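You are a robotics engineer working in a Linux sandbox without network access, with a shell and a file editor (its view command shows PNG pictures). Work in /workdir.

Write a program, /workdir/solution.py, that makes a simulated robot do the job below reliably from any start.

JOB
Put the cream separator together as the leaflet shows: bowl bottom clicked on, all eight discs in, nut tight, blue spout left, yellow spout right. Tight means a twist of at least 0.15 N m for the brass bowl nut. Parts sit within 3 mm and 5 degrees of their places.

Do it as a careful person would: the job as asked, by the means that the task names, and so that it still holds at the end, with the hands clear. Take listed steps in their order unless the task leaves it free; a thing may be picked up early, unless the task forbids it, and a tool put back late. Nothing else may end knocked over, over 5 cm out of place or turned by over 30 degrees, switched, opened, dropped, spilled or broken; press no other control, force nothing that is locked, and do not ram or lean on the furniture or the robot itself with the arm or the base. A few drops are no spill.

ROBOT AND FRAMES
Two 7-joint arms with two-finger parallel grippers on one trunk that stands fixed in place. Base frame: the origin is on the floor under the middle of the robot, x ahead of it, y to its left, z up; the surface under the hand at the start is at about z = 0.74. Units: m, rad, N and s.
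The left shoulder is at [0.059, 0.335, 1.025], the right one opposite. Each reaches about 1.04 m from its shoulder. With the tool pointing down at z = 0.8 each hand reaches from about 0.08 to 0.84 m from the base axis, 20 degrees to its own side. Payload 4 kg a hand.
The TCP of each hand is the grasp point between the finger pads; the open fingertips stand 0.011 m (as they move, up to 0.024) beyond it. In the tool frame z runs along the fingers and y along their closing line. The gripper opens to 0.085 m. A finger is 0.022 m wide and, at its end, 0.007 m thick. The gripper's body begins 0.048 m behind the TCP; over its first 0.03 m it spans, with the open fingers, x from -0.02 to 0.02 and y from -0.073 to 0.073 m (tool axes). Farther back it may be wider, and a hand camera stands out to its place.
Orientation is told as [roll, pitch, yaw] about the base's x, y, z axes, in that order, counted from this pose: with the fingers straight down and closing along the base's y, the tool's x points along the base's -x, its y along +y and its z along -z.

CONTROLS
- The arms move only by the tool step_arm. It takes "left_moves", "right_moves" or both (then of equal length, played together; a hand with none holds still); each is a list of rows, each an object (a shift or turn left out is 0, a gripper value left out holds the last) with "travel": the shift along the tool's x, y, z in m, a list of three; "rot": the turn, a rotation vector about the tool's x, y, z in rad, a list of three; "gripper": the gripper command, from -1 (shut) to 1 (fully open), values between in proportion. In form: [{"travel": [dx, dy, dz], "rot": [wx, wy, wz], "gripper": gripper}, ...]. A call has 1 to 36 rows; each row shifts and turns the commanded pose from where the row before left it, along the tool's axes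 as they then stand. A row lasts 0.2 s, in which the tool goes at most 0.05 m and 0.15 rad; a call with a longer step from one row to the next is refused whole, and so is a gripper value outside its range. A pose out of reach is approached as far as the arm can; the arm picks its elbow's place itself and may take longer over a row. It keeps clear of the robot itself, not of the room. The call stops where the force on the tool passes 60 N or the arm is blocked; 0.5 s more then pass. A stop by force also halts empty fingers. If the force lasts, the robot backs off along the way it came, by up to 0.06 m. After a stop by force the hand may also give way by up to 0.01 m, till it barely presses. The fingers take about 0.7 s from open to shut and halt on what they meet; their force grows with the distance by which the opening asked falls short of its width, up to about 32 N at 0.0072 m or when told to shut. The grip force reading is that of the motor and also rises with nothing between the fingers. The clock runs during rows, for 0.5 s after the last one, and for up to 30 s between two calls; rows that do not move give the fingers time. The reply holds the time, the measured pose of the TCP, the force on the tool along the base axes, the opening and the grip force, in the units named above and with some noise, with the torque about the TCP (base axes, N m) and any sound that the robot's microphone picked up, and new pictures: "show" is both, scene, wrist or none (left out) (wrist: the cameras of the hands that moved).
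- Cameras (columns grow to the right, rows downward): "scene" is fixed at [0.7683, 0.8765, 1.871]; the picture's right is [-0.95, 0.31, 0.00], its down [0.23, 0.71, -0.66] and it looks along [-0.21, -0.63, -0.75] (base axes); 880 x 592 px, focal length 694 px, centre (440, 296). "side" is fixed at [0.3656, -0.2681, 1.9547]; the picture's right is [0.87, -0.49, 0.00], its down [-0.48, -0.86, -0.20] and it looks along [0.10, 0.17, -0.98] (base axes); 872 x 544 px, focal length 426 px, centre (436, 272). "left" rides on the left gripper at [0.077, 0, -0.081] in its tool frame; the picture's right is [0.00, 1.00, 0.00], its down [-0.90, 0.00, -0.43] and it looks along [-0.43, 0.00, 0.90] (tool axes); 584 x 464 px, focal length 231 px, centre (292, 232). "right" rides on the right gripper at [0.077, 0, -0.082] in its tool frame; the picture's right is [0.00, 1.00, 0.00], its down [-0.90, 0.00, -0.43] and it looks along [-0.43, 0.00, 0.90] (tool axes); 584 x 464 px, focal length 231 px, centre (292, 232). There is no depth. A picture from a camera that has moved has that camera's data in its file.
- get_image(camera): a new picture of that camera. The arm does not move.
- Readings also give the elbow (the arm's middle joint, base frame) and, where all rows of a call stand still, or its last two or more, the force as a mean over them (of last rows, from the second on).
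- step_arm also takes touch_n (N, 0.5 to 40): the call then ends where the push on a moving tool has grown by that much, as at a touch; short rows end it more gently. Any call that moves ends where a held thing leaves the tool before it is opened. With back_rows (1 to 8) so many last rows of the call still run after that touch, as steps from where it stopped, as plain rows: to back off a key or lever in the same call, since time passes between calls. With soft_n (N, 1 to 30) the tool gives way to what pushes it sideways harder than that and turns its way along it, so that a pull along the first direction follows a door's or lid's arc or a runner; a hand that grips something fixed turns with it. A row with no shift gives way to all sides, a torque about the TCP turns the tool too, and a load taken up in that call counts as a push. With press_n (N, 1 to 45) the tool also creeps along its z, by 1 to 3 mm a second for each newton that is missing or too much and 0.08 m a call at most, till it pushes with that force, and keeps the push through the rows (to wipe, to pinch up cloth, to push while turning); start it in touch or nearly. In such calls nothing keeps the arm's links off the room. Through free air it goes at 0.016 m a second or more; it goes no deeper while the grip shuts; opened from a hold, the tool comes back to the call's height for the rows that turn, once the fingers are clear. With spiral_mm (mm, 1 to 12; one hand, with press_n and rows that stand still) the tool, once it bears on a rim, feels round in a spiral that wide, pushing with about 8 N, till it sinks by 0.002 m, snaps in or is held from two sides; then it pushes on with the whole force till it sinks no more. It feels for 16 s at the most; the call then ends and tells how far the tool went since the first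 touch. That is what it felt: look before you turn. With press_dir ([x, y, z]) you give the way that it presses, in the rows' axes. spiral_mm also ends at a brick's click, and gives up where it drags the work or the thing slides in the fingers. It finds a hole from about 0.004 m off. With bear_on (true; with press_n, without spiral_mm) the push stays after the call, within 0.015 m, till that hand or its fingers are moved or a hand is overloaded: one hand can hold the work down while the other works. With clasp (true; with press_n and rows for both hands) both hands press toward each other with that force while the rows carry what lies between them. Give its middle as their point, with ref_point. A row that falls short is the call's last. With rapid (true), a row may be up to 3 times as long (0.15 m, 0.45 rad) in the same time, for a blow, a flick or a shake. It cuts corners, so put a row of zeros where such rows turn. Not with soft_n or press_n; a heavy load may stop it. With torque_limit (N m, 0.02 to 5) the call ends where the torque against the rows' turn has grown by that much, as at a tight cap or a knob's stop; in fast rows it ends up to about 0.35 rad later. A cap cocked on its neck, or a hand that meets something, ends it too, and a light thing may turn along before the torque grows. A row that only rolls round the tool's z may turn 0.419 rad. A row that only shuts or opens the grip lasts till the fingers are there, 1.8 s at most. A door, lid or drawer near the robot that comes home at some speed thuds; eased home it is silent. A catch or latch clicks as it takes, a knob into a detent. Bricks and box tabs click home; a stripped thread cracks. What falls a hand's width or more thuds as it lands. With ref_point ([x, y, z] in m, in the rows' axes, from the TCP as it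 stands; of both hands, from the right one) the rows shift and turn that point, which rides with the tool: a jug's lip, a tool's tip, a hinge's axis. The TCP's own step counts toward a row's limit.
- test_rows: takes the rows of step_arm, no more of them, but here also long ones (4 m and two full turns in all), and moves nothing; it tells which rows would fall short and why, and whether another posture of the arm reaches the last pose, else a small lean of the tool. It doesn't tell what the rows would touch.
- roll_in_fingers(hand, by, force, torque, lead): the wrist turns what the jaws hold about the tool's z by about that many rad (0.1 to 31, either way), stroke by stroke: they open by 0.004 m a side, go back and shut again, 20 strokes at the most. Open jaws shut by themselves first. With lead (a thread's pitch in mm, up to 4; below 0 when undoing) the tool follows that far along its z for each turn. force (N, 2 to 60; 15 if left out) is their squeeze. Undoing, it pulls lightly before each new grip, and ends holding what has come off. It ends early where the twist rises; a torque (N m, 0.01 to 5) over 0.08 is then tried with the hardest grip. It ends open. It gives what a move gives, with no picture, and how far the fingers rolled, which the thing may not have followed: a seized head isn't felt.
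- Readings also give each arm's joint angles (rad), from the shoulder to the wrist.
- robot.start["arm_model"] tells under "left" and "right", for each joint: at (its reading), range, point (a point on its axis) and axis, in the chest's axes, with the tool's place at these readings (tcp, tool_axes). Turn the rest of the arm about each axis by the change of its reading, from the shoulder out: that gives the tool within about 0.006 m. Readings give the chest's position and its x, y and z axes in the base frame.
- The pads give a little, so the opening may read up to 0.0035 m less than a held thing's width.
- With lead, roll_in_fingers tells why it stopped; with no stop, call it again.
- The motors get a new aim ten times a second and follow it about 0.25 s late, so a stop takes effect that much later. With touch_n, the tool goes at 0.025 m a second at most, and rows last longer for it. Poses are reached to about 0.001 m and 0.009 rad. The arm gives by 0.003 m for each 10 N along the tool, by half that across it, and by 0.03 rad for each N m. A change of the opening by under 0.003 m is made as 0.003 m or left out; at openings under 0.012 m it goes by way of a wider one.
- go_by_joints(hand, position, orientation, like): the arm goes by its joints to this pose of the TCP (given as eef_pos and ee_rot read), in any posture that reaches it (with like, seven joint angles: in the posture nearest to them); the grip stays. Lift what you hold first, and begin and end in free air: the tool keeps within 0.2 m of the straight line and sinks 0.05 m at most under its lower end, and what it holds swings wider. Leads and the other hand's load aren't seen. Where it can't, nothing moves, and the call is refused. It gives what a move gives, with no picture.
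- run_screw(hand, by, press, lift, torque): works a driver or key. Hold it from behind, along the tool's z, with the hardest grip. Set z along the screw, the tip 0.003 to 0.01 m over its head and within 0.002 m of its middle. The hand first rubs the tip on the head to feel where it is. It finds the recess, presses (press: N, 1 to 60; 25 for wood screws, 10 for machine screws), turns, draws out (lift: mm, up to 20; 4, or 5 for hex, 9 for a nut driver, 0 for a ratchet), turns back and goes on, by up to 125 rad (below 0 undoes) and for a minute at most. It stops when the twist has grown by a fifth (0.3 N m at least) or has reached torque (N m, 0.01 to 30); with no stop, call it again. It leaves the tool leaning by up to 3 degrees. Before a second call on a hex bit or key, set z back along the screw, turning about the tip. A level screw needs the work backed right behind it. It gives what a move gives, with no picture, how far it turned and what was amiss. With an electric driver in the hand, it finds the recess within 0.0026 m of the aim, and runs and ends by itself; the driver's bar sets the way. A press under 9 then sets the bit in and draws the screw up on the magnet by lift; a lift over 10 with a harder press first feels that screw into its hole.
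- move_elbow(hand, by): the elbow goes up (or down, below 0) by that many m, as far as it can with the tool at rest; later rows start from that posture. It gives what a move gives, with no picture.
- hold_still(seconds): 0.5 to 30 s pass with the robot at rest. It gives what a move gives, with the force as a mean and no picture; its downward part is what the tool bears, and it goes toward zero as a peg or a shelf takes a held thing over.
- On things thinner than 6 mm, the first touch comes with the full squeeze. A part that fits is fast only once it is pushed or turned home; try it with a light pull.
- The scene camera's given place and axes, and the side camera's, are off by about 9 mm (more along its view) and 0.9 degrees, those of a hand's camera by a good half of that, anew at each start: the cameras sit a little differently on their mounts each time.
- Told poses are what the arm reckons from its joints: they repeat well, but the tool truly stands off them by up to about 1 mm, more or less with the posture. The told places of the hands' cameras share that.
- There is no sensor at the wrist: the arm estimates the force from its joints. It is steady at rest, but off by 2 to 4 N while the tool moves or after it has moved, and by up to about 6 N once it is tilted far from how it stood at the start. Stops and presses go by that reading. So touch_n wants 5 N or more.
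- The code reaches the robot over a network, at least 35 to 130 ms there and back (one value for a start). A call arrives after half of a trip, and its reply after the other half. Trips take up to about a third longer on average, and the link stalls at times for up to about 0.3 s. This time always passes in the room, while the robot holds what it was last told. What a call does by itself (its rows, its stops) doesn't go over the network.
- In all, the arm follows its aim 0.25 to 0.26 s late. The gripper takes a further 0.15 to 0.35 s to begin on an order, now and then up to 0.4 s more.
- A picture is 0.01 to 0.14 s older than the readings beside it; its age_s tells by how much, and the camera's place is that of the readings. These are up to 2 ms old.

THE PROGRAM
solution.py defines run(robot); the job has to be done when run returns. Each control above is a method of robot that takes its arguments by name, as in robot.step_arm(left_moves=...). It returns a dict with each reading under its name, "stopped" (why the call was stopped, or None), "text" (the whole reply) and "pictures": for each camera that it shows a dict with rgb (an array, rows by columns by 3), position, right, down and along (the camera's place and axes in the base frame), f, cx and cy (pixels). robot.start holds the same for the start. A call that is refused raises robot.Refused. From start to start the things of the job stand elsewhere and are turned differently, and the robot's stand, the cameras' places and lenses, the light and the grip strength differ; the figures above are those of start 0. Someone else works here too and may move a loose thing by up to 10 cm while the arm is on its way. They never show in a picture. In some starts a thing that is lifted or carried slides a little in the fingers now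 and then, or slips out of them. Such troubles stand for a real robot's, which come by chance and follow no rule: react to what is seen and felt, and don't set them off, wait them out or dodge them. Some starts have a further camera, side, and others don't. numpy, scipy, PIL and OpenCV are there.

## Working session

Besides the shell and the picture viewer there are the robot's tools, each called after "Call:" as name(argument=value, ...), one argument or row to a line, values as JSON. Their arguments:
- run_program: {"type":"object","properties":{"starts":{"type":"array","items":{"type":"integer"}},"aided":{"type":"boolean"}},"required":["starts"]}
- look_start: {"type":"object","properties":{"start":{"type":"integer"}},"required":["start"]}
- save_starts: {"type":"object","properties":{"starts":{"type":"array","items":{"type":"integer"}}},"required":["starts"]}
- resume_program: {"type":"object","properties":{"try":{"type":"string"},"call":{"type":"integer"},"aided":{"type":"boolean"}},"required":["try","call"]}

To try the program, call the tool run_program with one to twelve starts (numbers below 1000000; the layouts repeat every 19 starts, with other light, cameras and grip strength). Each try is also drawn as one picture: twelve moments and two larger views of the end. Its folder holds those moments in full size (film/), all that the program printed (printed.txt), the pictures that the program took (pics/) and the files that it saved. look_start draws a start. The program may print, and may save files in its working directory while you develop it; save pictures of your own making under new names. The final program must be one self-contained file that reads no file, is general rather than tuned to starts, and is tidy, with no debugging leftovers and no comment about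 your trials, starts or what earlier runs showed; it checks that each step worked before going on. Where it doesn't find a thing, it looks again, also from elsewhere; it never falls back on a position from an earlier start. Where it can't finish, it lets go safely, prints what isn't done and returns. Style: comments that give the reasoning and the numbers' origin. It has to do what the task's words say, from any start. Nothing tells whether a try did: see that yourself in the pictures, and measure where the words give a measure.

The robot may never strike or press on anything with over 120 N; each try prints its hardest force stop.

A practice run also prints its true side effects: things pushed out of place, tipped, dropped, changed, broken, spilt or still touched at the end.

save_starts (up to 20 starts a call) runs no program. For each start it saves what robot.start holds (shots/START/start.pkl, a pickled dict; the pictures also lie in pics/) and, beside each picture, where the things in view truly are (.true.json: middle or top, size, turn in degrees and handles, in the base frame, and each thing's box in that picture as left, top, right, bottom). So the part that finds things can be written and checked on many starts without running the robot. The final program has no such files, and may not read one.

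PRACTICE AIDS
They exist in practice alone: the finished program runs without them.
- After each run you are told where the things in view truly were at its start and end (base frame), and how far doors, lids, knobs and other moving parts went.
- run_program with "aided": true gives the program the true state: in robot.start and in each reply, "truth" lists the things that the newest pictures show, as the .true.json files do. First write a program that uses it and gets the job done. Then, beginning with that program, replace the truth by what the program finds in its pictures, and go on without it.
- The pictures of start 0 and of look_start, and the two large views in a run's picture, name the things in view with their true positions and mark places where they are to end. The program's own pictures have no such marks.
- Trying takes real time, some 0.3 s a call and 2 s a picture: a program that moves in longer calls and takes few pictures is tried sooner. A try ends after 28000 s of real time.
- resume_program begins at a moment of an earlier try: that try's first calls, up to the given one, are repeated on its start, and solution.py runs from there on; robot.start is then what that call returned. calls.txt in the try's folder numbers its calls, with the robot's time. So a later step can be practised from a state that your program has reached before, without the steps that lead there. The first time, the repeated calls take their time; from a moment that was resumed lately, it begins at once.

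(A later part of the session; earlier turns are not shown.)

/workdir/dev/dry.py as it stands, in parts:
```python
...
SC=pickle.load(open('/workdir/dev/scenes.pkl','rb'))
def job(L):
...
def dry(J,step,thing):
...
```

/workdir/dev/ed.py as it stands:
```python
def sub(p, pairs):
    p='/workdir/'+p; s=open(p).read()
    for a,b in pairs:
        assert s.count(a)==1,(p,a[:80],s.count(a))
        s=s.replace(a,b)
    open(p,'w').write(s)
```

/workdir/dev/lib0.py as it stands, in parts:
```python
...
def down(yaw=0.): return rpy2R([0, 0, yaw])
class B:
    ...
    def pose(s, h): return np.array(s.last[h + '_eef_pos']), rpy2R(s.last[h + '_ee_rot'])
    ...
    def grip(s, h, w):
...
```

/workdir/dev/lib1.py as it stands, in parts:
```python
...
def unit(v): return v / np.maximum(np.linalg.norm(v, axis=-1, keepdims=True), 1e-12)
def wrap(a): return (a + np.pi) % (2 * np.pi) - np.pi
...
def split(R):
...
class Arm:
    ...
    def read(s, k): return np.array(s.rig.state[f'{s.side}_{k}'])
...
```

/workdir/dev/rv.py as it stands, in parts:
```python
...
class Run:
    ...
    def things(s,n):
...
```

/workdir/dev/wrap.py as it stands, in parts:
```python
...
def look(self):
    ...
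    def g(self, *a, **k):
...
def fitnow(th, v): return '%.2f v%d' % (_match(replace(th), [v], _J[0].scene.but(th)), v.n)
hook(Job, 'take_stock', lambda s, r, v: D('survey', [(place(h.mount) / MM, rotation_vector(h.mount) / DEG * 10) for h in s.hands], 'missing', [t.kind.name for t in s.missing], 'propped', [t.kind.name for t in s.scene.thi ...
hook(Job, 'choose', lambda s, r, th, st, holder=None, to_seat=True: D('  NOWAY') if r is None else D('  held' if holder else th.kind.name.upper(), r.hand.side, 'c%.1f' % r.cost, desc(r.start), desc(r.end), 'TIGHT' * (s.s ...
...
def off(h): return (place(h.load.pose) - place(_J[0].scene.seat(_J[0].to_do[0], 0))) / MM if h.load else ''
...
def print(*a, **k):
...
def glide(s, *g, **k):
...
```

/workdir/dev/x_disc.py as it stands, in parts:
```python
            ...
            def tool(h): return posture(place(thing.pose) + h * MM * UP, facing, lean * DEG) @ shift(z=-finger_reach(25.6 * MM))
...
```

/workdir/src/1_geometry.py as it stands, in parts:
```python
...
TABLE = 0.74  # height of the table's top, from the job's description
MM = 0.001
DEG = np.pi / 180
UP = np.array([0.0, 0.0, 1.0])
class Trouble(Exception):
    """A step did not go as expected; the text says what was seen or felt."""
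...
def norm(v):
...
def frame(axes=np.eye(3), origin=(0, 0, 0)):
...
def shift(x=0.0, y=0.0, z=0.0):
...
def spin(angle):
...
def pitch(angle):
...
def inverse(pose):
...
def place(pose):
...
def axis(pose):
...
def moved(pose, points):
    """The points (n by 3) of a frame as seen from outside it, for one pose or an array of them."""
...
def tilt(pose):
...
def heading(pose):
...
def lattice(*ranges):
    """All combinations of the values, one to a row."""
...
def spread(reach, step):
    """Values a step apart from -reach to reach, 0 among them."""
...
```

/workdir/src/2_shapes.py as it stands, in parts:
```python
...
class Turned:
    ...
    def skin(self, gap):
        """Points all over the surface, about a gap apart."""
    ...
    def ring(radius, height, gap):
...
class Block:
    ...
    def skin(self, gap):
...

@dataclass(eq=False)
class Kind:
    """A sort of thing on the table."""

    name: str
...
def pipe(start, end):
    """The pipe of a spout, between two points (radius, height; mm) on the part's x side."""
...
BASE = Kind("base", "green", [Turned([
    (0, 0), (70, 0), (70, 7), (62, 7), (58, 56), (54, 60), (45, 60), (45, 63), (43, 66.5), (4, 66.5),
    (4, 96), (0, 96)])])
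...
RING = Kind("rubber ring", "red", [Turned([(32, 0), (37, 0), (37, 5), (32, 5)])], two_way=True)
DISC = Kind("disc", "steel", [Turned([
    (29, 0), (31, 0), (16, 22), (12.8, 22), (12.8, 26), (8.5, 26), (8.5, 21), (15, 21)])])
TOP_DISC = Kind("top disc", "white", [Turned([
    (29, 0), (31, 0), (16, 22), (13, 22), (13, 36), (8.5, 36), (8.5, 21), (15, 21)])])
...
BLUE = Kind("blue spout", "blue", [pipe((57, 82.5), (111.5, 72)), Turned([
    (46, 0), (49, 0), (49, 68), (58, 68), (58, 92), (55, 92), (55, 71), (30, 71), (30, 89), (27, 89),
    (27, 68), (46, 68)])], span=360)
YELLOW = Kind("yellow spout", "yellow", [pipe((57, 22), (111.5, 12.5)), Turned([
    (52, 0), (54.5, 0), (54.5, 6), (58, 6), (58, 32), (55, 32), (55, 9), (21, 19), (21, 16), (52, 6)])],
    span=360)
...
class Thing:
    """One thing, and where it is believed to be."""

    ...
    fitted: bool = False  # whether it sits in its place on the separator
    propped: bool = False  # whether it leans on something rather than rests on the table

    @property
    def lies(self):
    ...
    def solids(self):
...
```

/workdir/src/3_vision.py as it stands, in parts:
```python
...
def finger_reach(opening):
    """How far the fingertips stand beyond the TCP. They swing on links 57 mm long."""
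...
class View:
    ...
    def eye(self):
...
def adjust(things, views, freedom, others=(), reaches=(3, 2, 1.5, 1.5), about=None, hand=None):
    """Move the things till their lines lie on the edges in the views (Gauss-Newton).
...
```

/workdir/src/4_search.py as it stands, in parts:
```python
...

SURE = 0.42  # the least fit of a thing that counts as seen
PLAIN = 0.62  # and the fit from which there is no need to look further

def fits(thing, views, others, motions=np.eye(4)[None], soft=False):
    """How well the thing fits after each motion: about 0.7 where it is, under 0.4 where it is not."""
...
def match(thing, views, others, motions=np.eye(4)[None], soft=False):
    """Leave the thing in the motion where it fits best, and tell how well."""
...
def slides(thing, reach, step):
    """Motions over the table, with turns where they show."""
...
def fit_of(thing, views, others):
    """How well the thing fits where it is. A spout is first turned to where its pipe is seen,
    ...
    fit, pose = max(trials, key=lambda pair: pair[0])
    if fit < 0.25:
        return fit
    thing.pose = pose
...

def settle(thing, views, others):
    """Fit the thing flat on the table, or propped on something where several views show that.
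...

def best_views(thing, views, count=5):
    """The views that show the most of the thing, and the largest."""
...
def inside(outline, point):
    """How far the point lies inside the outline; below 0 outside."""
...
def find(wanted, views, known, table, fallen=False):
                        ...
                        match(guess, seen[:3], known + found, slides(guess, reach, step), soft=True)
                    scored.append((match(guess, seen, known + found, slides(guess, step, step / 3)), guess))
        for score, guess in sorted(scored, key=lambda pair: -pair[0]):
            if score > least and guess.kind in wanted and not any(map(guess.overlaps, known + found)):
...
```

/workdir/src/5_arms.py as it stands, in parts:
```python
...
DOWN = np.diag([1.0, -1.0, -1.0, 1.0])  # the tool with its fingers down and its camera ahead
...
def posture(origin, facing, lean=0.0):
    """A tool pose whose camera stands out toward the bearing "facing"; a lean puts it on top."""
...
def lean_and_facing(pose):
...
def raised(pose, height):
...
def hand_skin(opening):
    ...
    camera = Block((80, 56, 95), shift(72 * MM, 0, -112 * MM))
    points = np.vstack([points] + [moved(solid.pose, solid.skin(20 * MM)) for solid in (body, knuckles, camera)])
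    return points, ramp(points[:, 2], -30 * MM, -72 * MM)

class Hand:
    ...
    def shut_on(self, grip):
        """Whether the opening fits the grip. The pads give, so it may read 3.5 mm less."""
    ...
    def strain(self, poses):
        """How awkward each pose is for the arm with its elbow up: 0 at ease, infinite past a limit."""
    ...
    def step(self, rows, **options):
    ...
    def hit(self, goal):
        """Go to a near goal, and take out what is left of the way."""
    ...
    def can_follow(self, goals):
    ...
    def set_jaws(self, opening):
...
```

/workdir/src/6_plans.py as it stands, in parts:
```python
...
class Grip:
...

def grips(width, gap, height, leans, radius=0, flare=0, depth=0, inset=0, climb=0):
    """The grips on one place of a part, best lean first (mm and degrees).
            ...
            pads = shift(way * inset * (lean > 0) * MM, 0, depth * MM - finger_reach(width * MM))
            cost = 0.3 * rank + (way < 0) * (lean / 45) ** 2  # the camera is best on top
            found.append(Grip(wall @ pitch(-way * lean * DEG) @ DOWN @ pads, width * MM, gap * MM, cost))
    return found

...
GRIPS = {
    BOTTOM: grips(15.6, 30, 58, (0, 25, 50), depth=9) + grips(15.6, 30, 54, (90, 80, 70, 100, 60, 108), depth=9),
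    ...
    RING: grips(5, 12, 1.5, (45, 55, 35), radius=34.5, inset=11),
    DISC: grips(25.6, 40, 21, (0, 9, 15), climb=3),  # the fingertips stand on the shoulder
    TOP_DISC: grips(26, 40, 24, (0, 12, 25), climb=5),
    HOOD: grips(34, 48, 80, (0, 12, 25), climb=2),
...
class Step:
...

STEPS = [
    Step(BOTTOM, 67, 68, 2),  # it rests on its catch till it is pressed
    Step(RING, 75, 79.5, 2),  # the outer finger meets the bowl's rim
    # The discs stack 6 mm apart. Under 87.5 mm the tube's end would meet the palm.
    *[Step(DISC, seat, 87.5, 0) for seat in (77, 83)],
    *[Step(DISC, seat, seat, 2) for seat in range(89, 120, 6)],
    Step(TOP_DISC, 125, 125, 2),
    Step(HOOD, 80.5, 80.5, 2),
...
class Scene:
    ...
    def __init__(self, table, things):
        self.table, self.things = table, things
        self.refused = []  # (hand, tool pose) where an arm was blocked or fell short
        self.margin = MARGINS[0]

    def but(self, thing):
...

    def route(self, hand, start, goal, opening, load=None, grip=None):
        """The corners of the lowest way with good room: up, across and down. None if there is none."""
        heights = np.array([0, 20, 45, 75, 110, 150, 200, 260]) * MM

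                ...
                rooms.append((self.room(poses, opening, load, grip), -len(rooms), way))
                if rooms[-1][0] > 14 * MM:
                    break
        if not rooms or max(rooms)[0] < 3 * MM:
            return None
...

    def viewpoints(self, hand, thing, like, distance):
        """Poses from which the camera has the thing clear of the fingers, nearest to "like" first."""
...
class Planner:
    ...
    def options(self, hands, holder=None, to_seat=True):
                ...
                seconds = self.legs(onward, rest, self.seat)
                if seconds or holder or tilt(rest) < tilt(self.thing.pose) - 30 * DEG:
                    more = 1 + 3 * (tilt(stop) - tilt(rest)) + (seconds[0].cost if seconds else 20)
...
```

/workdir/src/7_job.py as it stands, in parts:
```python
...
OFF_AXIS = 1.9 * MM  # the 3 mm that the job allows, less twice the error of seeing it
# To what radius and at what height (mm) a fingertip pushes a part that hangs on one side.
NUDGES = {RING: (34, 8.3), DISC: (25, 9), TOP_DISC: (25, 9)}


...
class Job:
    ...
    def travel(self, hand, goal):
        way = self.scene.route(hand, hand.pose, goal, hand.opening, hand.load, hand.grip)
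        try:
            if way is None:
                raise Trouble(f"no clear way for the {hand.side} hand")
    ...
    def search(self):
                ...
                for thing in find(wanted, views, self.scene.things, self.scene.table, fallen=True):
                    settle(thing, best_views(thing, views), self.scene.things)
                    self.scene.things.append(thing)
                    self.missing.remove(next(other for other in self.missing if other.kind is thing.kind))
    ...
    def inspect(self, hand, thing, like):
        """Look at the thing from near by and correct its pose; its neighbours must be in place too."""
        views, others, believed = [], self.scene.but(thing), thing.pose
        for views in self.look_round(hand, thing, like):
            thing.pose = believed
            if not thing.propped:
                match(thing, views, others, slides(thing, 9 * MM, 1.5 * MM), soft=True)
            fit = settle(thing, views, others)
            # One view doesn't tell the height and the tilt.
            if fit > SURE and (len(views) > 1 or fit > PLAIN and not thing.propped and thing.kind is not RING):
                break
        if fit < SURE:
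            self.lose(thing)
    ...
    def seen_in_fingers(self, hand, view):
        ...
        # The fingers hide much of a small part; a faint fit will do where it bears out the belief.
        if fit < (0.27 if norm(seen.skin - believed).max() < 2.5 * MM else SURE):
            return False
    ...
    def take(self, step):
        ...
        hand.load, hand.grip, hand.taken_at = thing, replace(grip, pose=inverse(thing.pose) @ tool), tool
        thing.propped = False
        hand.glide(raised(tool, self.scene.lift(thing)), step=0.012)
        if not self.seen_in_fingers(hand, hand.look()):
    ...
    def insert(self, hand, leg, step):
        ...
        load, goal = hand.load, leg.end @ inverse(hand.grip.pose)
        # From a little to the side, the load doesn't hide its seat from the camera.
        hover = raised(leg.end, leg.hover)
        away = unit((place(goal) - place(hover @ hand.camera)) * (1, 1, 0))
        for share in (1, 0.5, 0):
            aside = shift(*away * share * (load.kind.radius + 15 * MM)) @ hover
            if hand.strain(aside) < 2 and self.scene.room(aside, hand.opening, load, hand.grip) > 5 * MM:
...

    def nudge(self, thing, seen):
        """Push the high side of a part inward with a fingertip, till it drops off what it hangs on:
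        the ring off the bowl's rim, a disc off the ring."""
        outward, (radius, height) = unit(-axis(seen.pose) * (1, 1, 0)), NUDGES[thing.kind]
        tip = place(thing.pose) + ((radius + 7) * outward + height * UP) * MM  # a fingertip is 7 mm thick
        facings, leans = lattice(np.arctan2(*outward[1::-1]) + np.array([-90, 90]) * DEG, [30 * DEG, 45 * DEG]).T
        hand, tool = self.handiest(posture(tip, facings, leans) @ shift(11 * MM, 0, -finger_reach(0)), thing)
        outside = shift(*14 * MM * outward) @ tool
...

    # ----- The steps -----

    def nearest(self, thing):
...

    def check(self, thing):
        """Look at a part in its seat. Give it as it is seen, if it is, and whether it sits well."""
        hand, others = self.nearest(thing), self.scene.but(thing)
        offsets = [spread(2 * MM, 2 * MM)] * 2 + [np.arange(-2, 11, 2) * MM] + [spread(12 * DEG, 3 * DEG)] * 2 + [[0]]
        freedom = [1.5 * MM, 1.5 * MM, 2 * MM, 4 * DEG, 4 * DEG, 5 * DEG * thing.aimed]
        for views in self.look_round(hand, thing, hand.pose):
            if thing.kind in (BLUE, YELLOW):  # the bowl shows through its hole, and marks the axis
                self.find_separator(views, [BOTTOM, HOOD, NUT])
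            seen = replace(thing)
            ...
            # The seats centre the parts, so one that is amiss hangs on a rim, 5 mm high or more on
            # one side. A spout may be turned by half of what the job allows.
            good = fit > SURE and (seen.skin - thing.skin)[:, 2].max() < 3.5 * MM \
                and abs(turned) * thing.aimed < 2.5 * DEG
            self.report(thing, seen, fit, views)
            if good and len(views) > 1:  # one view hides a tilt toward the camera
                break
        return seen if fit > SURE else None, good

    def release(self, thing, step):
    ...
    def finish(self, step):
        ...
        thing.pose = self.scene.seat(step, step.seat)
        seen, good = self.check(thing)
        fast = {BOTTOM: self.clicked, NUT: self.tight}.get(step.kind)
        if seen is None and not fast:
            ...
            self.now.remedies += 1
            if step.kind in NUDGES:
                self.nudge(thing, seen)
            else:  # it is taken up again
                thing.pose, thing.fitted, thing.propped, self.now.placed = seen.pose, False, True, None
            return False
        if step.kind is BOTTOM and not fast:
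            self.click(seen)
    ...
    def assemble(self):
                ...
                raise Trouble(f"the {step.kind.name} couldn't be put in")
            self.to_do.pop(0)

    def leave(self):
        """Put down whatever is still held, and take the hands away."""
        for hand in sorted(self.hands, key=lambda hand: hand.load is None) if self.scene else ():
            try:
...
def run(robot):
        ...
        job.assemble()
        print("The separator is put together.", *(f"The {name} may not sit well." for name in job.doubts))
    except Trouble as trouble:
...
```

```bash
cd /workdir; cp -r src /tmp/src_ctx9; python3 - <<'E'
exec(open('dev/ed.py').read())
sub('src/5_arms.py',[("""    points = np.vstack([points] + [moved(solid.pose, solid.skin(20 * MM)) for solid in (body, knuckles, camera)])
""","""    palm = lattice(spread(20 * MM, 10 * MM), spread(20 * MM, 10 * MM), [-48 * MM])
    points = np.vstack([points, palm] + [moved(solid.pose, solid.skin(20 * MM)) for solid in (body, knuckles, camera)])
""")])
sub('src/6_plans.py',[
("""    DISC: grips(25.6, 40, 21, (0, 9, 15), climb=3),  # the fingertips stand on the shoulder
""","""    # The fingertips stand on a disc's shoulder. Far down the tube, only a lean keeps the palm off its end.
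    DISC: grips(25.6, 40, 21, (0, 9, 15), climb=3) + grips(25.6, 40, 21, (33, 40), inset=10, climb=3, cost=0.7),
"""),
("def grips(width, gap, height, leans, radius=0, flare=0, depth=0, inset=0, climb=0):","def grips(width, gap, height, leans, radius=0, flare=0, depth=0, inset=0, climb=0, cost=0):"),
("""            cost = 0.3 * rank + (way < 0) * (lean / 45) ** 2  # the camera is best on top
            found.append(Grip(wall @ pitch(-way * lean * DEG) @ DOWN @ pads, width * MM, gap * MM, cost))
""","""            more = 0.3 * rank + (way < 0) * (lean / 45) ** 2  # the camera is best on top
            found.append(Grip(wall @ pitch(-way * lean * DEG) @ DOWN @ pads, width * MM, gap * MM, cost + more))
"""),
("""STEPS = [
""","""# The first disc has only 1 mm of play in the ring, so it is led all the way down.
FIRST_DISC = Step(DISC, 77, 77.5, 0)
STEPS = [
"""),
("""    # The discs stack 6 mm apart. Under 87.5 mm the tube's end would meet the palm.
    *[Step(DISC, seat, 87.5, 0) for seat in (77, 83)],
    *[Step(DISC, seat, seat, 2) for seat in range(89, 120, 6)],
""","""    FIRST_DISC,
    Step(DISC, 83, 87.5, 0),  # any lower, the tube's end would meet the palm of an upright hand
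    *[Step(DISC, seat, seat, 2) for seat in range(89, 120, 6)],  # they stack 6 mm apart
"""),
("""    def route(self, hand, start, goal, opening, load=None, grip=None):
        \"\"\"The corners of the lowest way with good room: up, across and down. None if there is none.\"\"\"
""","""    def route(self, hand, start, goal, opening, load=None, grip=None, least_room=3 * MM):
        \"\"\"The corners of the lowest way with good room: up, across and down. None if there is none.\"\"\"
"""),
("if not rooms or max(rooms)[0] < 3 * MM:","if not rooms or max(rooms)[0] < least_room:"),
("""    def viewpoints(self""","""    def low_route(self, hand, goal):
        \"\"\"A route that keeps the load just over the table as far as the separator, and rises there
        over a bare spot: should it slip, it doesn't fall far or bounce off. None if there is none.\"\"\"
        load, there = hand.load, replace(hand.load, pose=goal @ inverse(hand.grip.pose))
        heights = [thing.skin[:, 2].min() - TABLE for thing in (load, there)]
        if not heights[0] < 2 * LIFT < heights[1] - LIFT or axis(load.pose) @ axis(there.pose) < 0.85:
            return None
        gaps, bearings = lattice(np.array([15, 45, 80]) * MM, np.arange(12) * 30 * DEG).T
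        spots = place(self.fitted()[0].pose @ spin(bearings) @ shift(BASE.radius + load.kind.radius + gaps))
        feet = frame(origin=spots - place(there.pose) + LIFT * UP) @ goal
        feet = feet[[inside(self.table, spot) > 0.12 and hand.strain(foot) < 2 for spot, foot in zip(spots, feet)]]
        costs = norm(place(feet) - place(hand.pose)) + 3 * norm((place(feet) - place(goal))[:, :2])
        ways = []
        for foot, cost in sorted(zip(feet, costs), key=lambda pair: pair[1]):
            if len(ways) < 4 and self.room(foot, hand.opening, load, hand.grip) > 12 * MM:
                along, up = (self.route(hand, *ends, hand.opening, load, hand.grip, 8 * MM)
                             for ends in ((hand.pose, foot), (foot, goal)))
                if along and up:
                    ways.append((cost + 4 * max(pose[2, 3] - foot[2, 3] for pose in along), along + up))
        return min(ways, key=lambda pair: pair[0])[1] if ways else None

    def viewpoints(self"""),
("tilt(rest) < tilt(self.thing.pose) - 30 * DEG","tilt(rest) < tilt(self.thing.pose) - 20 * DEG"),
])
sub('src/4_search.py',[("""def settle(thing, views, others):""","""def hanging(disc, views, others):
    \"\"\"The first disc as it hangs with one edge on the ring, if it does. It then tilts about its neck,
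    by so little that a free fit takes the ring's edge for its own; so both states are tried outright.\"\"\"
    neck = disc.pose @ shift(z=24 * MM)
    tilted = raised(neck, 1.2 * MM) @ spin(np.arange(12) * 30 * DEG) @ pitch(4.7 * DEG) @ inverse(neck)
    trials = [replace(disc, pose=change @ disc.pose) for change in (np.eye(4), *tilted)]
    scores = np.array([np.mean([fits(trial, [view], others, slides(disc, 1.2 * MM, 0.3 * MM)).max() for view in views])
                       for trial in trials])
    return trials[scores.argmax()] if scores.max() > scores[0] + 0.015 else None


def settle(thing, views, others):"""),
("""                    scored.append((match(guess, seen, known + found, slides(guess, step, step / 3)), guess))
""","""                    score = match(guess, seen, known + found, slides(guess, step, step / 3))
                    # From afar, a flat part looks much the same upside down; upright is likelier.
                    scored.append((score + 0.04 * (fallen and tilt(rest) < DEG), guess))
""")])
sub('src/7_job.py',[
("""# To what radius and at what height (mm) a fingertip pushes a part that hangs on one side.
NUDGES = {RING: (34, 8.3), DISC: (25, 9), TOP_DISC: (25, 9)}
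""","""OFF_TURN = 2.5 * DEG  # likewise for a spout's 5 degrees
"""),
("""        way = self.scene.route(hand, hand.pose, goal, hand.opening, hand.load, hand.grip)
        try:
""","""        way = hand.load and self.scene.low_route(hand, goal)
        if not (way and hand.can_follow(way)):
            way = self.scene.route(hand, hand.pose, goal, hand.opening, hand.load, hand.grip)
        try:
"""),
("""        # From a little to the side, the load doesn't hide its seat from the camera.
        hover = raised(leg.end, leg.hover)
        away = unit((place(goal) - place(hover @ hand.camera)) * (1, 1, 0))
        for share in (1, 0.5, 0):
""","""        # From a little to the side, the load doesn't hide its seat from the camera. The later discs
        # need less care than that, as the tube guides them.
        hover = raised(leg.end, leg.hover)
        away = unit((place(goal) - place(hover @ hand.camera)) * (1, 1, 0))
        for share in (0,) if step.kind is DISC and step is not FIRST_DISC else (1, 0.5, 0):
"""),
("""    def nudge(self, thing, seen):
        \"\"\"Push the high side of a part inward with a fingertip, till it drops off what it hangs on:
        the ring off the bowl's rim, a disc off the ring.\"\"\"
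        outward, (radius, height) = unit(-axis(seen.pose) * (1, 1, 0)), NUDGES[thing.kind]
        tip = place(thing.pose) + ((radius + 7) * outward + height * UP) * MM  # a fingertip is 7 mm thick
""","""    def nudge(self, ring, seen):
        \"\"\"Push the ring's high side inward with a fingertip, till it drops off the bowl's rim.\"\"\"
        outward = unit(-axis(seen.pose) * (1, 1, 0))
        # The fingertip is 7 mm thick; it passes 2 mm over the rim, till its far face is 4 mm inside that.
        tip = place(ring.pose) + (41 * outward + 8.3 * UP) * MM
"""),
("shift(11 * MM, 0, -finger_reach(0)), thing)","shift(11 * MM, 0, -finger_reach(0)), ring)"),
("""    def check(self, thing):
        \"\"\"Look at a part in its seat. Give it as it is seen, if it is, and whether it sits well.\"\"\"
        hand, others = self.nearest(thing), self.scene.but(thing)
""","""    def check(self, thing, step):
        \"\"\"Look at a part in its seat. Give it as it is seen, if it is, and whether it sits well.\"\"\"
        hand, others = self.nearest(thing), self.scene.but(thing)
        like = posture(place(hand.pose), lean_and_facing(hand.pose)[1]) if step is FIRST_DISC else hand.pose
"""),
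("""        for views in self.look_round(hand, thing, hand.pose):
            if thing.kind in (BLUE, YELLOW):  # the bowl shows through its hole, and marks the axis
""","""        for views in self.look_round(hand, thing, like):
            if thing.kind in (BLUE, YELLOW) or step is FIRST_DISC:  # the bowl shows well, and marks the axis
"""),
("""            # one side. A spout may be turned by half of what the job allows.
            good = fit > SURE and (seen.skin - thing.skin)[:, 2].max() < 3.5 * MM \\
                and abs(turned) * thing.aimed < 2.5 * DEG
""","""            # one side.
            good = fit > SURE and (seen.skin - thing.skin)[:, 2].max() < 3.5 * MM \\
                and abs(turned) * thing.aimed < OFF_TURN
"""),
("""        return seen if fit > SURE else None, good
""","""        if fit <= SURE:
            return None, False
        hung = step is FIRST_DISC and hanging(thing, views, others)
        return hung or seen, good and not hung
"""),
("self.check(thing)\n","self.check(thing, step)\n"),
("""            if step.kind in NUDGES:
                self.nudge(thing, seen)
            else:  # it is taken up again
                thing.pose, thing.fitted, thing.propped, self.now.placed = seen.pose, False, True, None
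            return False
""","""            if step is FIRST_DISC:  # there is more room on its low side
                self.now.bias = self.now.bias + 0.7 * MM * unit(axis(seen.pose) * (1, 1, 0))
            if step.kind is RING:
                self.nudge(thing, seen)
            else:  # it is taken up again
                thing.pose, thing.fitted, thing.propped, self.now.placed = seen.pose, False, True, None
            return False
"""),
])
E
cat dev/dry.py; cat dev/bh.py | head -30
```

```text
"""dry run of the planner over the recorded layouts: dry.py [layouts]"""
exec(open('/workdir/dev/pl.py').read())
SC=pickle.load(open('/workdir/dev/scenes.pkl','rb'))
def job(L):
    table,T=SC[L]; J=Job.__new__(Job); J.hands=mkhands(); J.scene=Scene(table,[Thing(KINDS[n],p.copy(),f,pr) for n,p,f,pr in T]); J.can_follow=lambda h,g:True; J.to_do=list(STEPS); J.now=Progress(); return J
def dry(J,step,thing):
    out=[]
    for _ in range(5):
        leg=J.choose(thing,step)
        if leg is None: out.append('NONE'); break
        out.append('%s%.1f%s'%(leg.hand.side[0]+'T'*(J.scene.margin<.005),leg.cost,'' if leg.rest is None else '>%d>'%(tilt(leg.end@inverse(leg.grip.pose))/DEG)))
        if leg.rest is None: break
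        thing.pose=leg.rest; thing.propped=False
    thing.pose=J.scene.seat(step,step.seat); thing.fitted=True
    return ''.join(out)
if __name__=='__main__':
  for L in map(int,sys.argv[1:] or sorted(SC)):
    J=job(L); t0=time.time(); row=[]
    for step in STEPS:
        if step.kind is BLUE:
            for s in hemmed_in(J.scene,STEPS[STEPS.index(step):],J.hands):
                J.now.aside=True; th=J.scene.loose(s.kind)[0]; leg=J.choose(th,s); J.now.aside=False
                row.append('ASIDE %s %s'%(s.kind.name,leg and '%.1f %s'%(leg.cost,desc(leg.start))))
                if leg: th.pose=leg.rest
        th=min([t for t in J.scene.things if t.kind is step.kind and not t.fitted],key=J.scene.off_axis)
        r=dry(J,step,th)
        if step.kind is not DISC or len(r)>4: row.append(step.kind.name[-5:].strip()+':'+r)
    print(L,' '.join(row),'%ds'%(time.time()-t0),flush=True)
"""bench: in-hand cases"""
exec(open('/workdir/dev/rv.py').read())
NAMES = {'rubber ring': RING, 'top disc': TOP_DISC, 'separator disc': DISC, 'hood': HOOD, 'blue': BLUE, 'yellow': YELLOW, 'chamber': CHAMBER, 'red float': FLOAT, 'tank': TANK}
def truth(r,th):
    best=None
    for t in r['truth']:
        k=next((k for n,k in NAMES.items() if n in t['name']),None)
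        if k is th.kind and 'centre' in t:
            c=moved(th.pose,(th.kind.middle+[.0275*(k.span>0),0,0])[None])[0]; e=c-t['centre']
            if best is None or norm(e)<norm(best[0]): best=e/MM,t.get('tilt')
    return best
def cases(pat,by,kinds=None):
    for d in sorted(glob.glob('/workdir/runs/'+pat)):
        try: R=Run(d.split('/')[-1])
        except Exception: continue
        for n,r in enumerate(R.L):
            if r['by'].startswith(by):
                T=R.things(n); h=[t for t in T if t.held]
                if h and (kinds is None or h[0].kind in kinds): yield R,n,h[0],without(T,h[0])
```

```bash
cd /workdir; python3 - <<'E'
exec(open('dev/ed.py').read())
sub('src/2_shapes.py',[("""    propped: bool = False  # whether it leans on something rather than rests on the table
""","""    propped: bool = False  # whether it leans on something rather than rests on the table
    strayed: bool = False  # whether it was lost, and may have fallen over
""")])
sub('src/4_search.py',[
("""                    score = match(guess, seen, known + found, slides(guess, step, step / 3))
                    # From afar, a flat part looks much the same upside down; upright is likelier.
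                    scored.append((score + 0.04 * (fallen and tilt(rest) < DEG), guess))
        for score, guess in sorted(scored, key=lambda pair: -pair[0]):
""","""                    scored.append((match(guess, seen, known + found, slides(guess, step, step / 3)), guess))
        # From afar, a flat part looks much the same upside down; upright is likelier.
        for score, guess in sorted(scored, key=lambda pair: 0.04 * (tilt(pair[1].pose) > DEG) - pair[0]):
"""),
("""def best_views(thing""","""def locate(thing, views, others):
    \"\"\"Settle the thing by close views, within a finger's width of where it is believed to be; one
    that has strayed, either way up. Tell how well it fits.\"\"\"
    trials = [replace(thing)]
    if thing.strayed and not (thing.lies or thing.propped or thing.kind.two_way):
        trials.append(replace(thing, pose=thing.pose @ shift(z=thing.kind.height) @ pitch(np.pi)))
    for trial in trials:
        if not trial.propped:
            match(trial, views, others, slides(trial, 9 * MM, 1.5 * MM), soft=True)
    fit, best = max(((settle(trial, views, others), trial) for trial in trials), key=lambda pair: pair[0])
    thing.pose, thing.propped = best.pose, best.propped
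    return fit


def best_views(thing""")])
sub('src/6_plans.py',[("""

@dataclass
class Step:""","""
# A spout in its seat is turned by its pipe, from outside; the lean keeps the camera off the tank.
PIPE_GRIPS = {kind: Grip(posture(place(kind.solids[0].pose @ shift(z=43 * MM)), np.pi, 60 * DEG), 16.6 * MM, 40 * MM)
              for kind in (BLUE, YELLOW)}


@dataclass
class Step:"""),])
sub('src/7_job.py',[
("""                    settle(thing, best_views(thing, views), self.scene.things)
""","""                    thing.strayed = True
                    settle(thing, best_views(thing, views), self.scene.things)
"""),
("""        views, others, believed = [], self.scene.but(thing), thing.pose
        for views in self.look_round(hand, thing, like):
            thing.pose = believed
            if not thing.propped:
                match(thing, views, others, slides(thing, 9 * MM, 1.5 * MM), soft=True)
            fit = settle(thing, views, others)
            # One view doesn't tell the height and the tilt.
            if fit > SURE and (len(views) > 1 or fit > PLAIN and not thing.propped and thing.kind is not RING):
                break
""","""        views, others, believed = [], self.scene.but(thing), thing.pose
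        for views in self.look_round(hand, thing, like):
            thing.pose = believed
            fit = locate(thing, views, others)
            # One view doesn't tell the height and the tilt.
            level = not (thing.propped or thing.strayed or thing.kind is RING)
            if fit > SURE and (len(views) > 1 or fit > PLAIN and level):
                break
"""),
("""        thing.propped = False
        hand.glide(""","""        thing.propped = thing.strayed = False
        hand.glide("""),
("""    # ----- The steps -----
""","""    def sight(self, hand, step):
        \"\"\"Look at a spout from just outside its pipe. Give it, and how far it is turned from its place.\"\"\"
        spout = next(thing for thing in self.scene.fitted() if thing.kind is step.kind)
        self.travel(hand, spout.pose @ PIPE_GRIPS[step.kind].pose @ shift(z=-2 * LIFT))
        views, others = [hand.look()], self.scene.but(spout)
        adjust([spout], views, [1.5 * MM, 1.5 * MM, 0, 0, 0, 0], others, (4, 2, 1.5, 1.5))
        if fit_of(spout, views, others) < FAINT:
            raise Trouble(f"the {step.kind.name}'s pipe isn't seen")
        return spout, wrap(heading(spout.pose) - step.facing * DEG)

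    def turn_spout(self, hand, step):
        \"\"\"Take a spout by its pipe, turn it to its place, and keep hold of it.\"\"\"
        (spout, turned), grip = self.sight(hand, step), PIPE_GRIPS[step.kind]
        if hand.glide(spout.pose @ grip.pose @ shift(z=-4 * MM), step=0.01, touch_n=10):
            raise Trouble(f"the fingers met something on the way to the {step.kind.name}'s pipe")
        hand.hit(spout.pose @ grip.pose)
        hand.set_jaws(0)
        if not hand.shut_on(grip):
            raise Trouble(f"the fingers haven't got the {step.kind.name}'s pipe")
        spout.pose = spout.pose @ spin(-turned)
        hand.glide(spout.pose @ grip.pose, step=2 * MM)
        hand.hit(spout.pose @ grip.pose)

    def true_up(self):
        \"\"\"Turn the spouts back where letting go of the parts above has turned them; tell whether they
        stand right. Each hand takes the pipe on its side, so that one spout doesn't drag the other.\"\"\"
        pairs, gap = list(zip(self.hands, [step for step in STEPS if step.facing])), PIPE_GRIPS[BLUE].gap
        for hand in self.hands:
            self.park(hand)
            hand.set_jaws(gap)
        for tries_left in range(3, -1, -1):
            try:
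                if all(abs(self.sight(*pair)[1]) < OFF_TURN for pair in pairs):
                    return True
                for pair in pairs if tries_left else ():
                    self.turn_spout(*pair)
            except Trouble as trouble:
                print(f"spouts: {trouble}")
            for hand in self.hands[::-1]:
                hand.set_jaws(gap)
                if self.scene.room(hand.pose, gap) < 15 * MM:
                    hand.glide(hand.pose @ shift(z=-2 * LIFT), step=0.012)
        return False

    # ----- The steps -----
"""),
("""            self.to_do.pop(0)

""","""            self.to_do.pop(0)
        if not self.true_up():
            self.doubts.append("spouts")

"""),
("""f"The {name} may not sit well." for name""","""f"The {name} may not sit well." for name""")])
sub('src/4_search.py',[("SURE = 0.42  # the least fit of a thing that counts as seen\n","FAINT = 0.25  # the least fit that bears out a belief\nSURE = 0.42  # the least fit of a thing that counts as seen\n"),
("    if fit < 0.25:\n","    if fit < FAINT:\n")])
sub('src/7_job.py',[("if fit < (0.27 if","if fit < (FAINT if")])
E
cat > /tmp/a.py <<'E'
exec(open('/workdir/dev/dry.py').read().split("if __name__")[0])
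for L in sorted(SC):
    J=job(L); sc=J.scene
    sc.things=[t for t in sc.things if t.kind not in GRIPS]+[Thing(s.kind,sc.seat(s,s.seat),True) for s in STEPS]
    out=[]
    for h,s in zip(J.hands,[s for s in STEPS if s.facing]):
        sp=next(t for t in sc.things if t.kind is s.kind); g=PIPE_GRIPS[s.kind]; tool=sp.pose@g.pose; w=tool@shift(z=-.07)
        r=sc.route(h,h.home,w,.04)
        out.append('strain %.1f %.1f room %.0f own %.0f watch %.0f route %s'%(h.strain(tool),h.strain(w),sc.room(tool,.04,sp)/MM,sc.room(tool,.04)/MM,sc.room(w,.04)/MM,r and len(r)))
    print(L,place(sc.things[0].pose)[:2]/MM,' | '.join(out))
E
python3 /tmp/a.py
```

```text
0 [ 487.2 -150.6] strain 0.2 0.2 room 20 own 12 watch 20 route 1 | strain 0.4 0.4 room 20 own 12 watch 20 route 1
1 [ 437.7 -150.1] strain 0.2 0.2 room 20 own 12 watch 20 route 1 | strain 0.4 0.4 room 20 own 12 watch 20 route 1
2 [ 488.4 -100.2] strain 0.2 0.2 room 20 own 12 watch 20 route 1 | strain 0.3 0.4 room 20 own 12 watch 20 route 1
3 [487.9  -0.9] strain 0.3 0.3 room 20 own 12 watch 20 route 1 | strain 0.2 0.3 room 20 own 12 watch 20 route 1
4 [388.7 -50.1] strain 0.2 0.3 room 20 own 12 watch 20 route 1 | strain 0.3 0.4 room 20 own 12 watch 20 route 1
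5 [437.3 -99.6] strain 0.2 0.3 room 20 own 12 watch 20 route 1 | strain 0.3 0.4 room 20 own 12 watch 20 route 1
6 [337.2 -49.9] strain 0.2 0.3 room 20 own 12 watch 20 route 1 | strain 0.3 0.4 room 20 own 12 watch 20 route 1
7 [387.6 -50.2] strain 0.2 0.3 room 20 own 12 watch 20 route 1 | strain 0.3 0.4 room 20 own 12 watch 20 route 1
8 [388.2 -99.9] strain 0.2 0.3 room 20 own 12 watch 20 route 1 | strain 0.4 0.4 room 20 own 12 watch 20 route 1
10 [337.8  49.6] strain 0.4 0.4 room 20 own 12 watch 20 route 1 | strain 0.2 0.3 room 20 own 12 watch 20 route 1
11 [487.6  -0.1] strain 0.3 0.3 room 20 own 12 watch 20 route 1 | strain 0.2 0.3 room 20 own 12 watch 20 route 1
12 [751.4 238.8] strain 0.2 0.3 room 20 own 12 watch 20 route 1 | strain 0.4 0.4 room 20 own 12 watch 20 route 1
13 [386.4 -51. ] strain 0.2 0.3 room 20 own 12 watch 20 route 1 | strain 0.3 0.4 room 20 own 12 watch 20 route 1
14 [ 487.2 -149.2] strain 0.2 0.2 room 20 own 12 watch 20 route 1 | strain 0.4 0.4 room 20 own 12 watch 20 route 1
15 [388.4 -50.2] strain 0.2 0.3 room 20 own 12 watch 20 route 1 | strain 0.3 0.4 room 20 own 12 watch 20 route 1
16 [ 437.9 -100.2] strain 0.2 0.3 room 20 own 12 watch 20 route 1 | strain 0.3 0.4 room 20 own 12 watch 20 route 1
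17 [388.5  -0.3] strain 0.3 0.4 room 20 own 12 watch 20 route 1 | strain 0.3 0.3 room 20 own 12 watch 20 route 1
18 [487.6  -0.6] strain 0.3 0.3 room 20 own 12 watch 20 route 1 | strain 0.2 0.3 room 20 own 12 watch 20 route 1
```

```bash
cd /workdir; cat > /tmp/b.py <<'E'
exec(open('/workdir/dev/dry.py').read().split("if __name__")[0])
for L in sorted(SC):
    J=job(L); sc=J.scene; out=[]
    for step in STEPS[:5]:
        th=min(sc.loose(step.kind),key=sc.off_axis)
        if step.kind is DISC:
            leg=J.choose(th,step)
            h=leg.hand; h.load=th; h.grip=replace(leg.grip,pose=inverse(th.pose)@leg.start); h.pose=raised(leg.start,LIFT); th.pose=raised(th.pose,LIFT)
            t0=time.time(); w=sc.low_route(h,raised(leg.end,leg.hover)); t1=time.time()-t0
            out.append('%s %.1f l%d %s [%s] %.1fs'%(h.side[0],leg.cost,norm(lean_and_facing(leg.end)[0])/DEG,'seat' if leg.rest is None else 'STOP',w and ' '.join('%d/%d'%(norm((place(p@inverse(h.grip.pose))-place(sc.things[0].pose))[:2])/MM,((p@inverse(h.grip.pose))[2,3]-TABLE)/MM) for p in [h.pose]+w),t1))
            h.load=h.grip=None; h.pose=h.home
        th.pose=sc.seat(step,step.seat); th.fitted=True
    print(L,' | '.join(out))
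E
python3 /tmp/b.py
```

```text
0 l 0.9 l33 seat [124/34 92/109 92/130 150/233 150/188] 0.3s | r 0.2 l0 seat [113/34 92/111 92/132 150/233 150/188] 0.3s | r 0.2 l0 seat [258/34 151/111 151/132 150/233 150/188] 0.3s
1 l 0.9 l33 seat [153/35 151/109 151/130 151/233 151/188] 0.3s | r 0.2 l0 seat [93/35 92/109 92/130 151/233 151/188] 0.3s | r 0.2 l0 seat [169/34 92/109 92/130 151/233 151/188] 0.3s
2 l 0.9 l32 seat [184/35 151/109 151/130 150/233 150/188] 0.3s | r 0.3 l0 seat [150/35 92/111 92/132 150/233 150/188] 0.4s | r 0.5 l9 seat [260/35 151/117 150/233 150/188] 0.3s
3 l 0.9 l32 seat [161/35 151/35 151/299 151/188] 0.5s | l 0.5 l8 seat [120/35 92/111 92/132 151/233 151/188] 0.3s | l 0.5 l0 seat [251/34 151/111 151/157 151/208 151/188] 0.3s
4 r 0.9 l32 seat [548/35 537/109 537/130 443/233 443/188] 0.4s | l 0.2 l0 seat [566/34 494/109 494/130 443/233 443/188] 0.3s | l 0.2 l0 seat [655/34 537/109 537/130 443/233 443/188] 0.3s
5 l 0.9 l33 seat [151/34 116/109 116/130 0/233 0/188] 0.3s | r 0.2 l0 seat [244/35 244/110 116/109 116/130 0/233 0/188] 0.5s | r 0.2 l0 seat [251/34 116/109 116/130 0/233 0/188] 0.3s
6 r 1.0 l33 seat [147/34 116/109 116/130 0/233 0/188] 0.3s | l 0.2 l0 seat [230/35 116/109 116/130 0/233 0/188] 0.3s | r 0.4 l0 seat [263/34 116/109 116/130 0/233 0/188] 0.4s
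7 r 0.9 l32 seat [145/35 116/109 116/130 0/233 0/188] 0.3s | l 0.2 l0 seat [208/35 116/109 116/130 0/233 0/188] 0.3s | l 0.2 l0 seat [234/35 116/109 116/130 0/233 0/188] 0.3s
8 r 0.9 l32 seat [0/35 25/109 25/130 141/233 141/188] 0.3s | r 0.2 l0 seat [210/35 116/111 116/132 0/233 0/188] 0.3s | r 0.2 l0 seat [239/35 116/111 116/132 0/233 0/188] 0.3s
10 l 1.1 l33 seat [108/35 116/109 116/130 0/233 0/188] 0.4s | r 0.3 l0 seat [208/34 116/109 116/130 0/233 0/188] 0.3s | l 0.2 l0 seat [233/34 116/109 116/130 0/233 0/188] 0.4s
11 l 0.9 l32 seat [137/34 151/109 151/130 151/233 151/188] 0.3s | l 0.5 l0 seat [264/34 202/109 202/155 151/208 151/188] 0.3s | l 0.5 l0 seat [110/34 92/109 92/155 151/208 151/188] 0.3s
12 r 0.9 l32 seat [98/34 110/109 110/130 192/233 192/188] 0.3s | r 0.2 l0 seat [178/34 170/109 170/130 192/233 192/188] 0.3s | r 0.2 l0 seat [110/34 110/109 110/130 192/233 192/188] 0.3s
13 l 0.9 l33 seat [332/34 332/54 338/109 338/130 232/233 232/188] 0.4s | l 0.2 l0 seat [434/35 348/111 348/132 232/233 232/188] 0.3s | l 0.2 l0 seat [441/34 338/117 232/233 232/188] 0.3s
14 l 0.9 l33 seat [128/35 151/34 151/299 151/188] 0.6s | r 0.2 l0 seat [125/34 92/111 92/132 151/233 151/188] 0.3s | r 0.2 l0 seat [251/35 151/111 151/132 151/233 151/188] 0.3s
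15 r 0.9 l32 seat [149/35 151/109 151/130 151/233 151/188] 0.4s | l 0.2 l0 seat [89/34 92/109 92/130 151/233 151/188] 0.4s | l 0.2 l0 seat [234/34 151/109 151/130 151/233 151/188] 0.3s
16 l 0.9 l33 seat [116/35 143/109 143/130 166/233 166/188] 0.4s | r 0.2 l0 seat [197/34 143/111 143/132 166/233 166/188] 0.3s | r 0.2 l0 seat [86/35 83/111 83/132 166/233 166/188] 0.4s
17 r 0.9 l33 seat [138/35 116/109 116/130 0/233 0/188] 0.3s | l 0.2 l0 seat [218/34 116/109 116/130 0/233 0/188] 0.3s | l 0.2 l0 seat [232/34 116/109 116/130 0/233 0/188] 0.3s
18 l 0.9 l32 seat [121/35 92/109 92/130 151/233 151/188] 0.3s | l 0.5 l8 seat [247/35 151/109 151/130 151/233 151/188] 0.3s | l 0.5 l0 seat [148/35 92/109 92/155 151/208 151/188] 0.3s
```

```bash
cd /workdir; grep -n "fitted()\[0\]" src/*.py dev/*.py | cut -c1-150; sed -i 's/self\.fitted()\[0\]/self.base/g' src/6_plans.py; sed -i 's/s\.scene\.fitted()\[0\]/s.scene.base/g' dev/wrap.py; python3 - <<'E'
exec(open('dev/ed.py').read())
sub('src/6_plans.py',[("""        self.table, self.things = table, things
""","""        self.table, self.things = table, things
        self.base = next(thing for thing in things if thing.kind is BASE)
"""),("if rooms[-1][0] > 14 * MM:","if rooms[-1][0] > 10.5 * MM:")])
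E
sed -i 's/sc.things\[0\]/sc.base/' /tmp/b.py; python3 /tmp/b.py
```

```text
src/6_plans.py:163:        return shift(*(place(self.fitted()[0].pose) + off)[:2], TABLE + height * MM) @ spin(step.facing * DEG)
src/6_plans.py:167:        return (thing.middle - self.fitted()[0].middle) * (1, 1, 0)
src/6_plans.py:240:        spots = place(self.fitted()[0].pose @ spin(bearings) @ shift(BASE.radius + load.kind.radius + gaps))
src/6_plans.py:278:            - 0.05 * ramp(norm(spots - place(self.fitted()[0].pose)), 0.22, 0.12)  # the separator will grow
dev/pt.py:11:        b=place(sc.fitted()[0].pose)
dev/wrap.py:44:hook(Job, 'take_stock', lambda s, r, v: D('survey', [(place(h.mount) / MM, rotation_vector(h.mount) / DEG * 10) for h in s.hands], 'mis
dev/wrap.py:56:    b = place(s.scene.fitted()[0].pose).copy(); _fh(s, v, st); a = place(s.scene.fitted()[0].pose); D('  host %.2f' % _M[0], 'moved', (
0 l 0.9 l33 seat [132/34 116/35 0/299 0/188] 0.6s | r 0.2 l0 seat [210/34 116/35 0/298 0/188] 0.6s | r 0.2 l0 seat [252/34 116/35 0/298 0/188] 0.6s
1 l 0.9 l33 seat [139/35 116/35 0/299 0/188] 0.6s | r 0.2 l0 seat [206/35 116/35 0/298 0/188] 0.6s | r 0.2 l0 seat [225/34 116/35 0/298 0/188] 0.6s
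2 l 0.9 l32 seat [146/35 116/35 0/298 0/188] 0.6s | r 0.3 l0 seat [221/35 116/35 116/80 0/264 0/188] 0.6s | r 0.5 l9 seat [247/35 116/35 0/298 0/188] 0.6s
3 l 0.9 l32 seat [141/35 116/35 0/299 0/188] 0.6s | l 0.5 l8 seat [207/35 116/35 0/298 0/188] 0.6s | l 0.5 l0 seat [232/34 116/35 116/145 0/208 0/188] 0.5s
4 r 0.9 l32 seat [132/35 115/34 0/298 0/188] 0.6s | l 0.2 l0 seat [212/34 116/34 0/298 0/188] 0.7s | l 0.2 l0 seat [231/34 116/34 0/298 0/188] 0.7s
5 l 0.9 l33 seat [151/34 116/34 0/299 0/188] 0.6s | r 0.2 l0 seat [244/35 244/110 116/109 116/34 0/298 0/188] 1.1s | r 0.2 l0 seat [251/34 116/34 0/298 0/188] 0.7s
6 r 1.0 l33 seat [147/34 116/34 0/298 0/188] 0.8s | l 0.2 l0 seat [230/35 116/34 0/298 0/188] 0.7s | r 0.4 l0 seat [263/34 116/34 0/298 0/188] 0.6s
7 r 0.9 l32 seat [145/35 116/35 0/298 0/188] 0.7s | l 0.2 l0 seat [208/35 116/35 0/298 0/188] 0.7s | l 0.2 l0 seat [234/35 116/35 0/298 0/188] 0.7s
8 r 0.9 l32 seat [141/35 116/35 0/298 0/188] 0.7s | r 0.2 l0 seat [210/35 116/35 0/298 0/188] 0.6s | r 0.2 l0 seat [239/35 116/35 0/298 0/188] 0.7s
10 l 1.1 l33 seat [108/35 116/34 0/298 0/188] 0.9s | r 0.3 l0 seat [208/34 116/34 0/298 0/188] 0.6s | l 0.2 l0 seat [233/34 146/34 146/79 0/233 0/188] 0.8s
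11 l 0.9 l32 seat [126/34 116/34 0/299 0/188] 0.6s | l 0.5 l0 seat [204/34 116/34 116/144 0/208 0/188] 0.5s | l 0.5 l0 seat [214/34 116/34 116/144 0/208 0/188] 0.5s
12 r 0.9 l32 seat [135/34 116/35 0/299 0/188] 0.6s | r 0.2 l0 seat [186/34 116/35 0/298 0/188] 0.6s | r 0.2 l0 seat [248/34 116/35 0/298 0/188] 0.6s
13 l 0.9 l33 seat [103/34 116/35 0/298 0/188] 0.6s | l 0.2 l0 seat [201/35 116/35 0/298 0/188] 0.7s | l 0.2 l0 seat [236/34 116/35 0/298 0/188] 0.6s
14 l 0.9 l33 seat [135/35 116/34 0/299 0/188] 0.6s | r 0.2 l0 seat [220/34 116/34 0/298 0/188] 0.6s | r 0.2 l0 seat [239/35 116/34 0/298 0/188] 0.6s
15 r 0.9 l32 seat [139/35 116/34 0/298 0/188] 0.6s | l 0.2 l0 seat [189/34 116/34 0/298 0/188] 0.8s | l 0.2 l0 seat [220/34 116/34 0/298 0/188] 0.7s
16 l 0.9 l33 seat [136/35 116/34 0/299 0/188] 0.8s | r 0.2 l0 seat [210/34 116/34 0/298 0/188] 0.7s | r 0.2 l0 seat [221/35 116/34 116/79 0/264 0/188] 0.7s
17 r 0.9 l33 seat [138/35 116/35 116/80 0/263 0/188] 0.6s | l 0.2 l0 seat [218/34 116/35 0/298 0/188] 0.6s | l 0.2 l0 seat [232/34 116/35 0/298 0/188] 0.7s
18 l 0.9 l32 seat [145/35 116/35 0/299 0/188] 0.6s | l 0.5 l8 seat [230/35 116/35 0/298 0/188] 0.6s | l 0.5 l0 seat [234/35 116/35 116/145 0/208 0/188] 0.5s
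```

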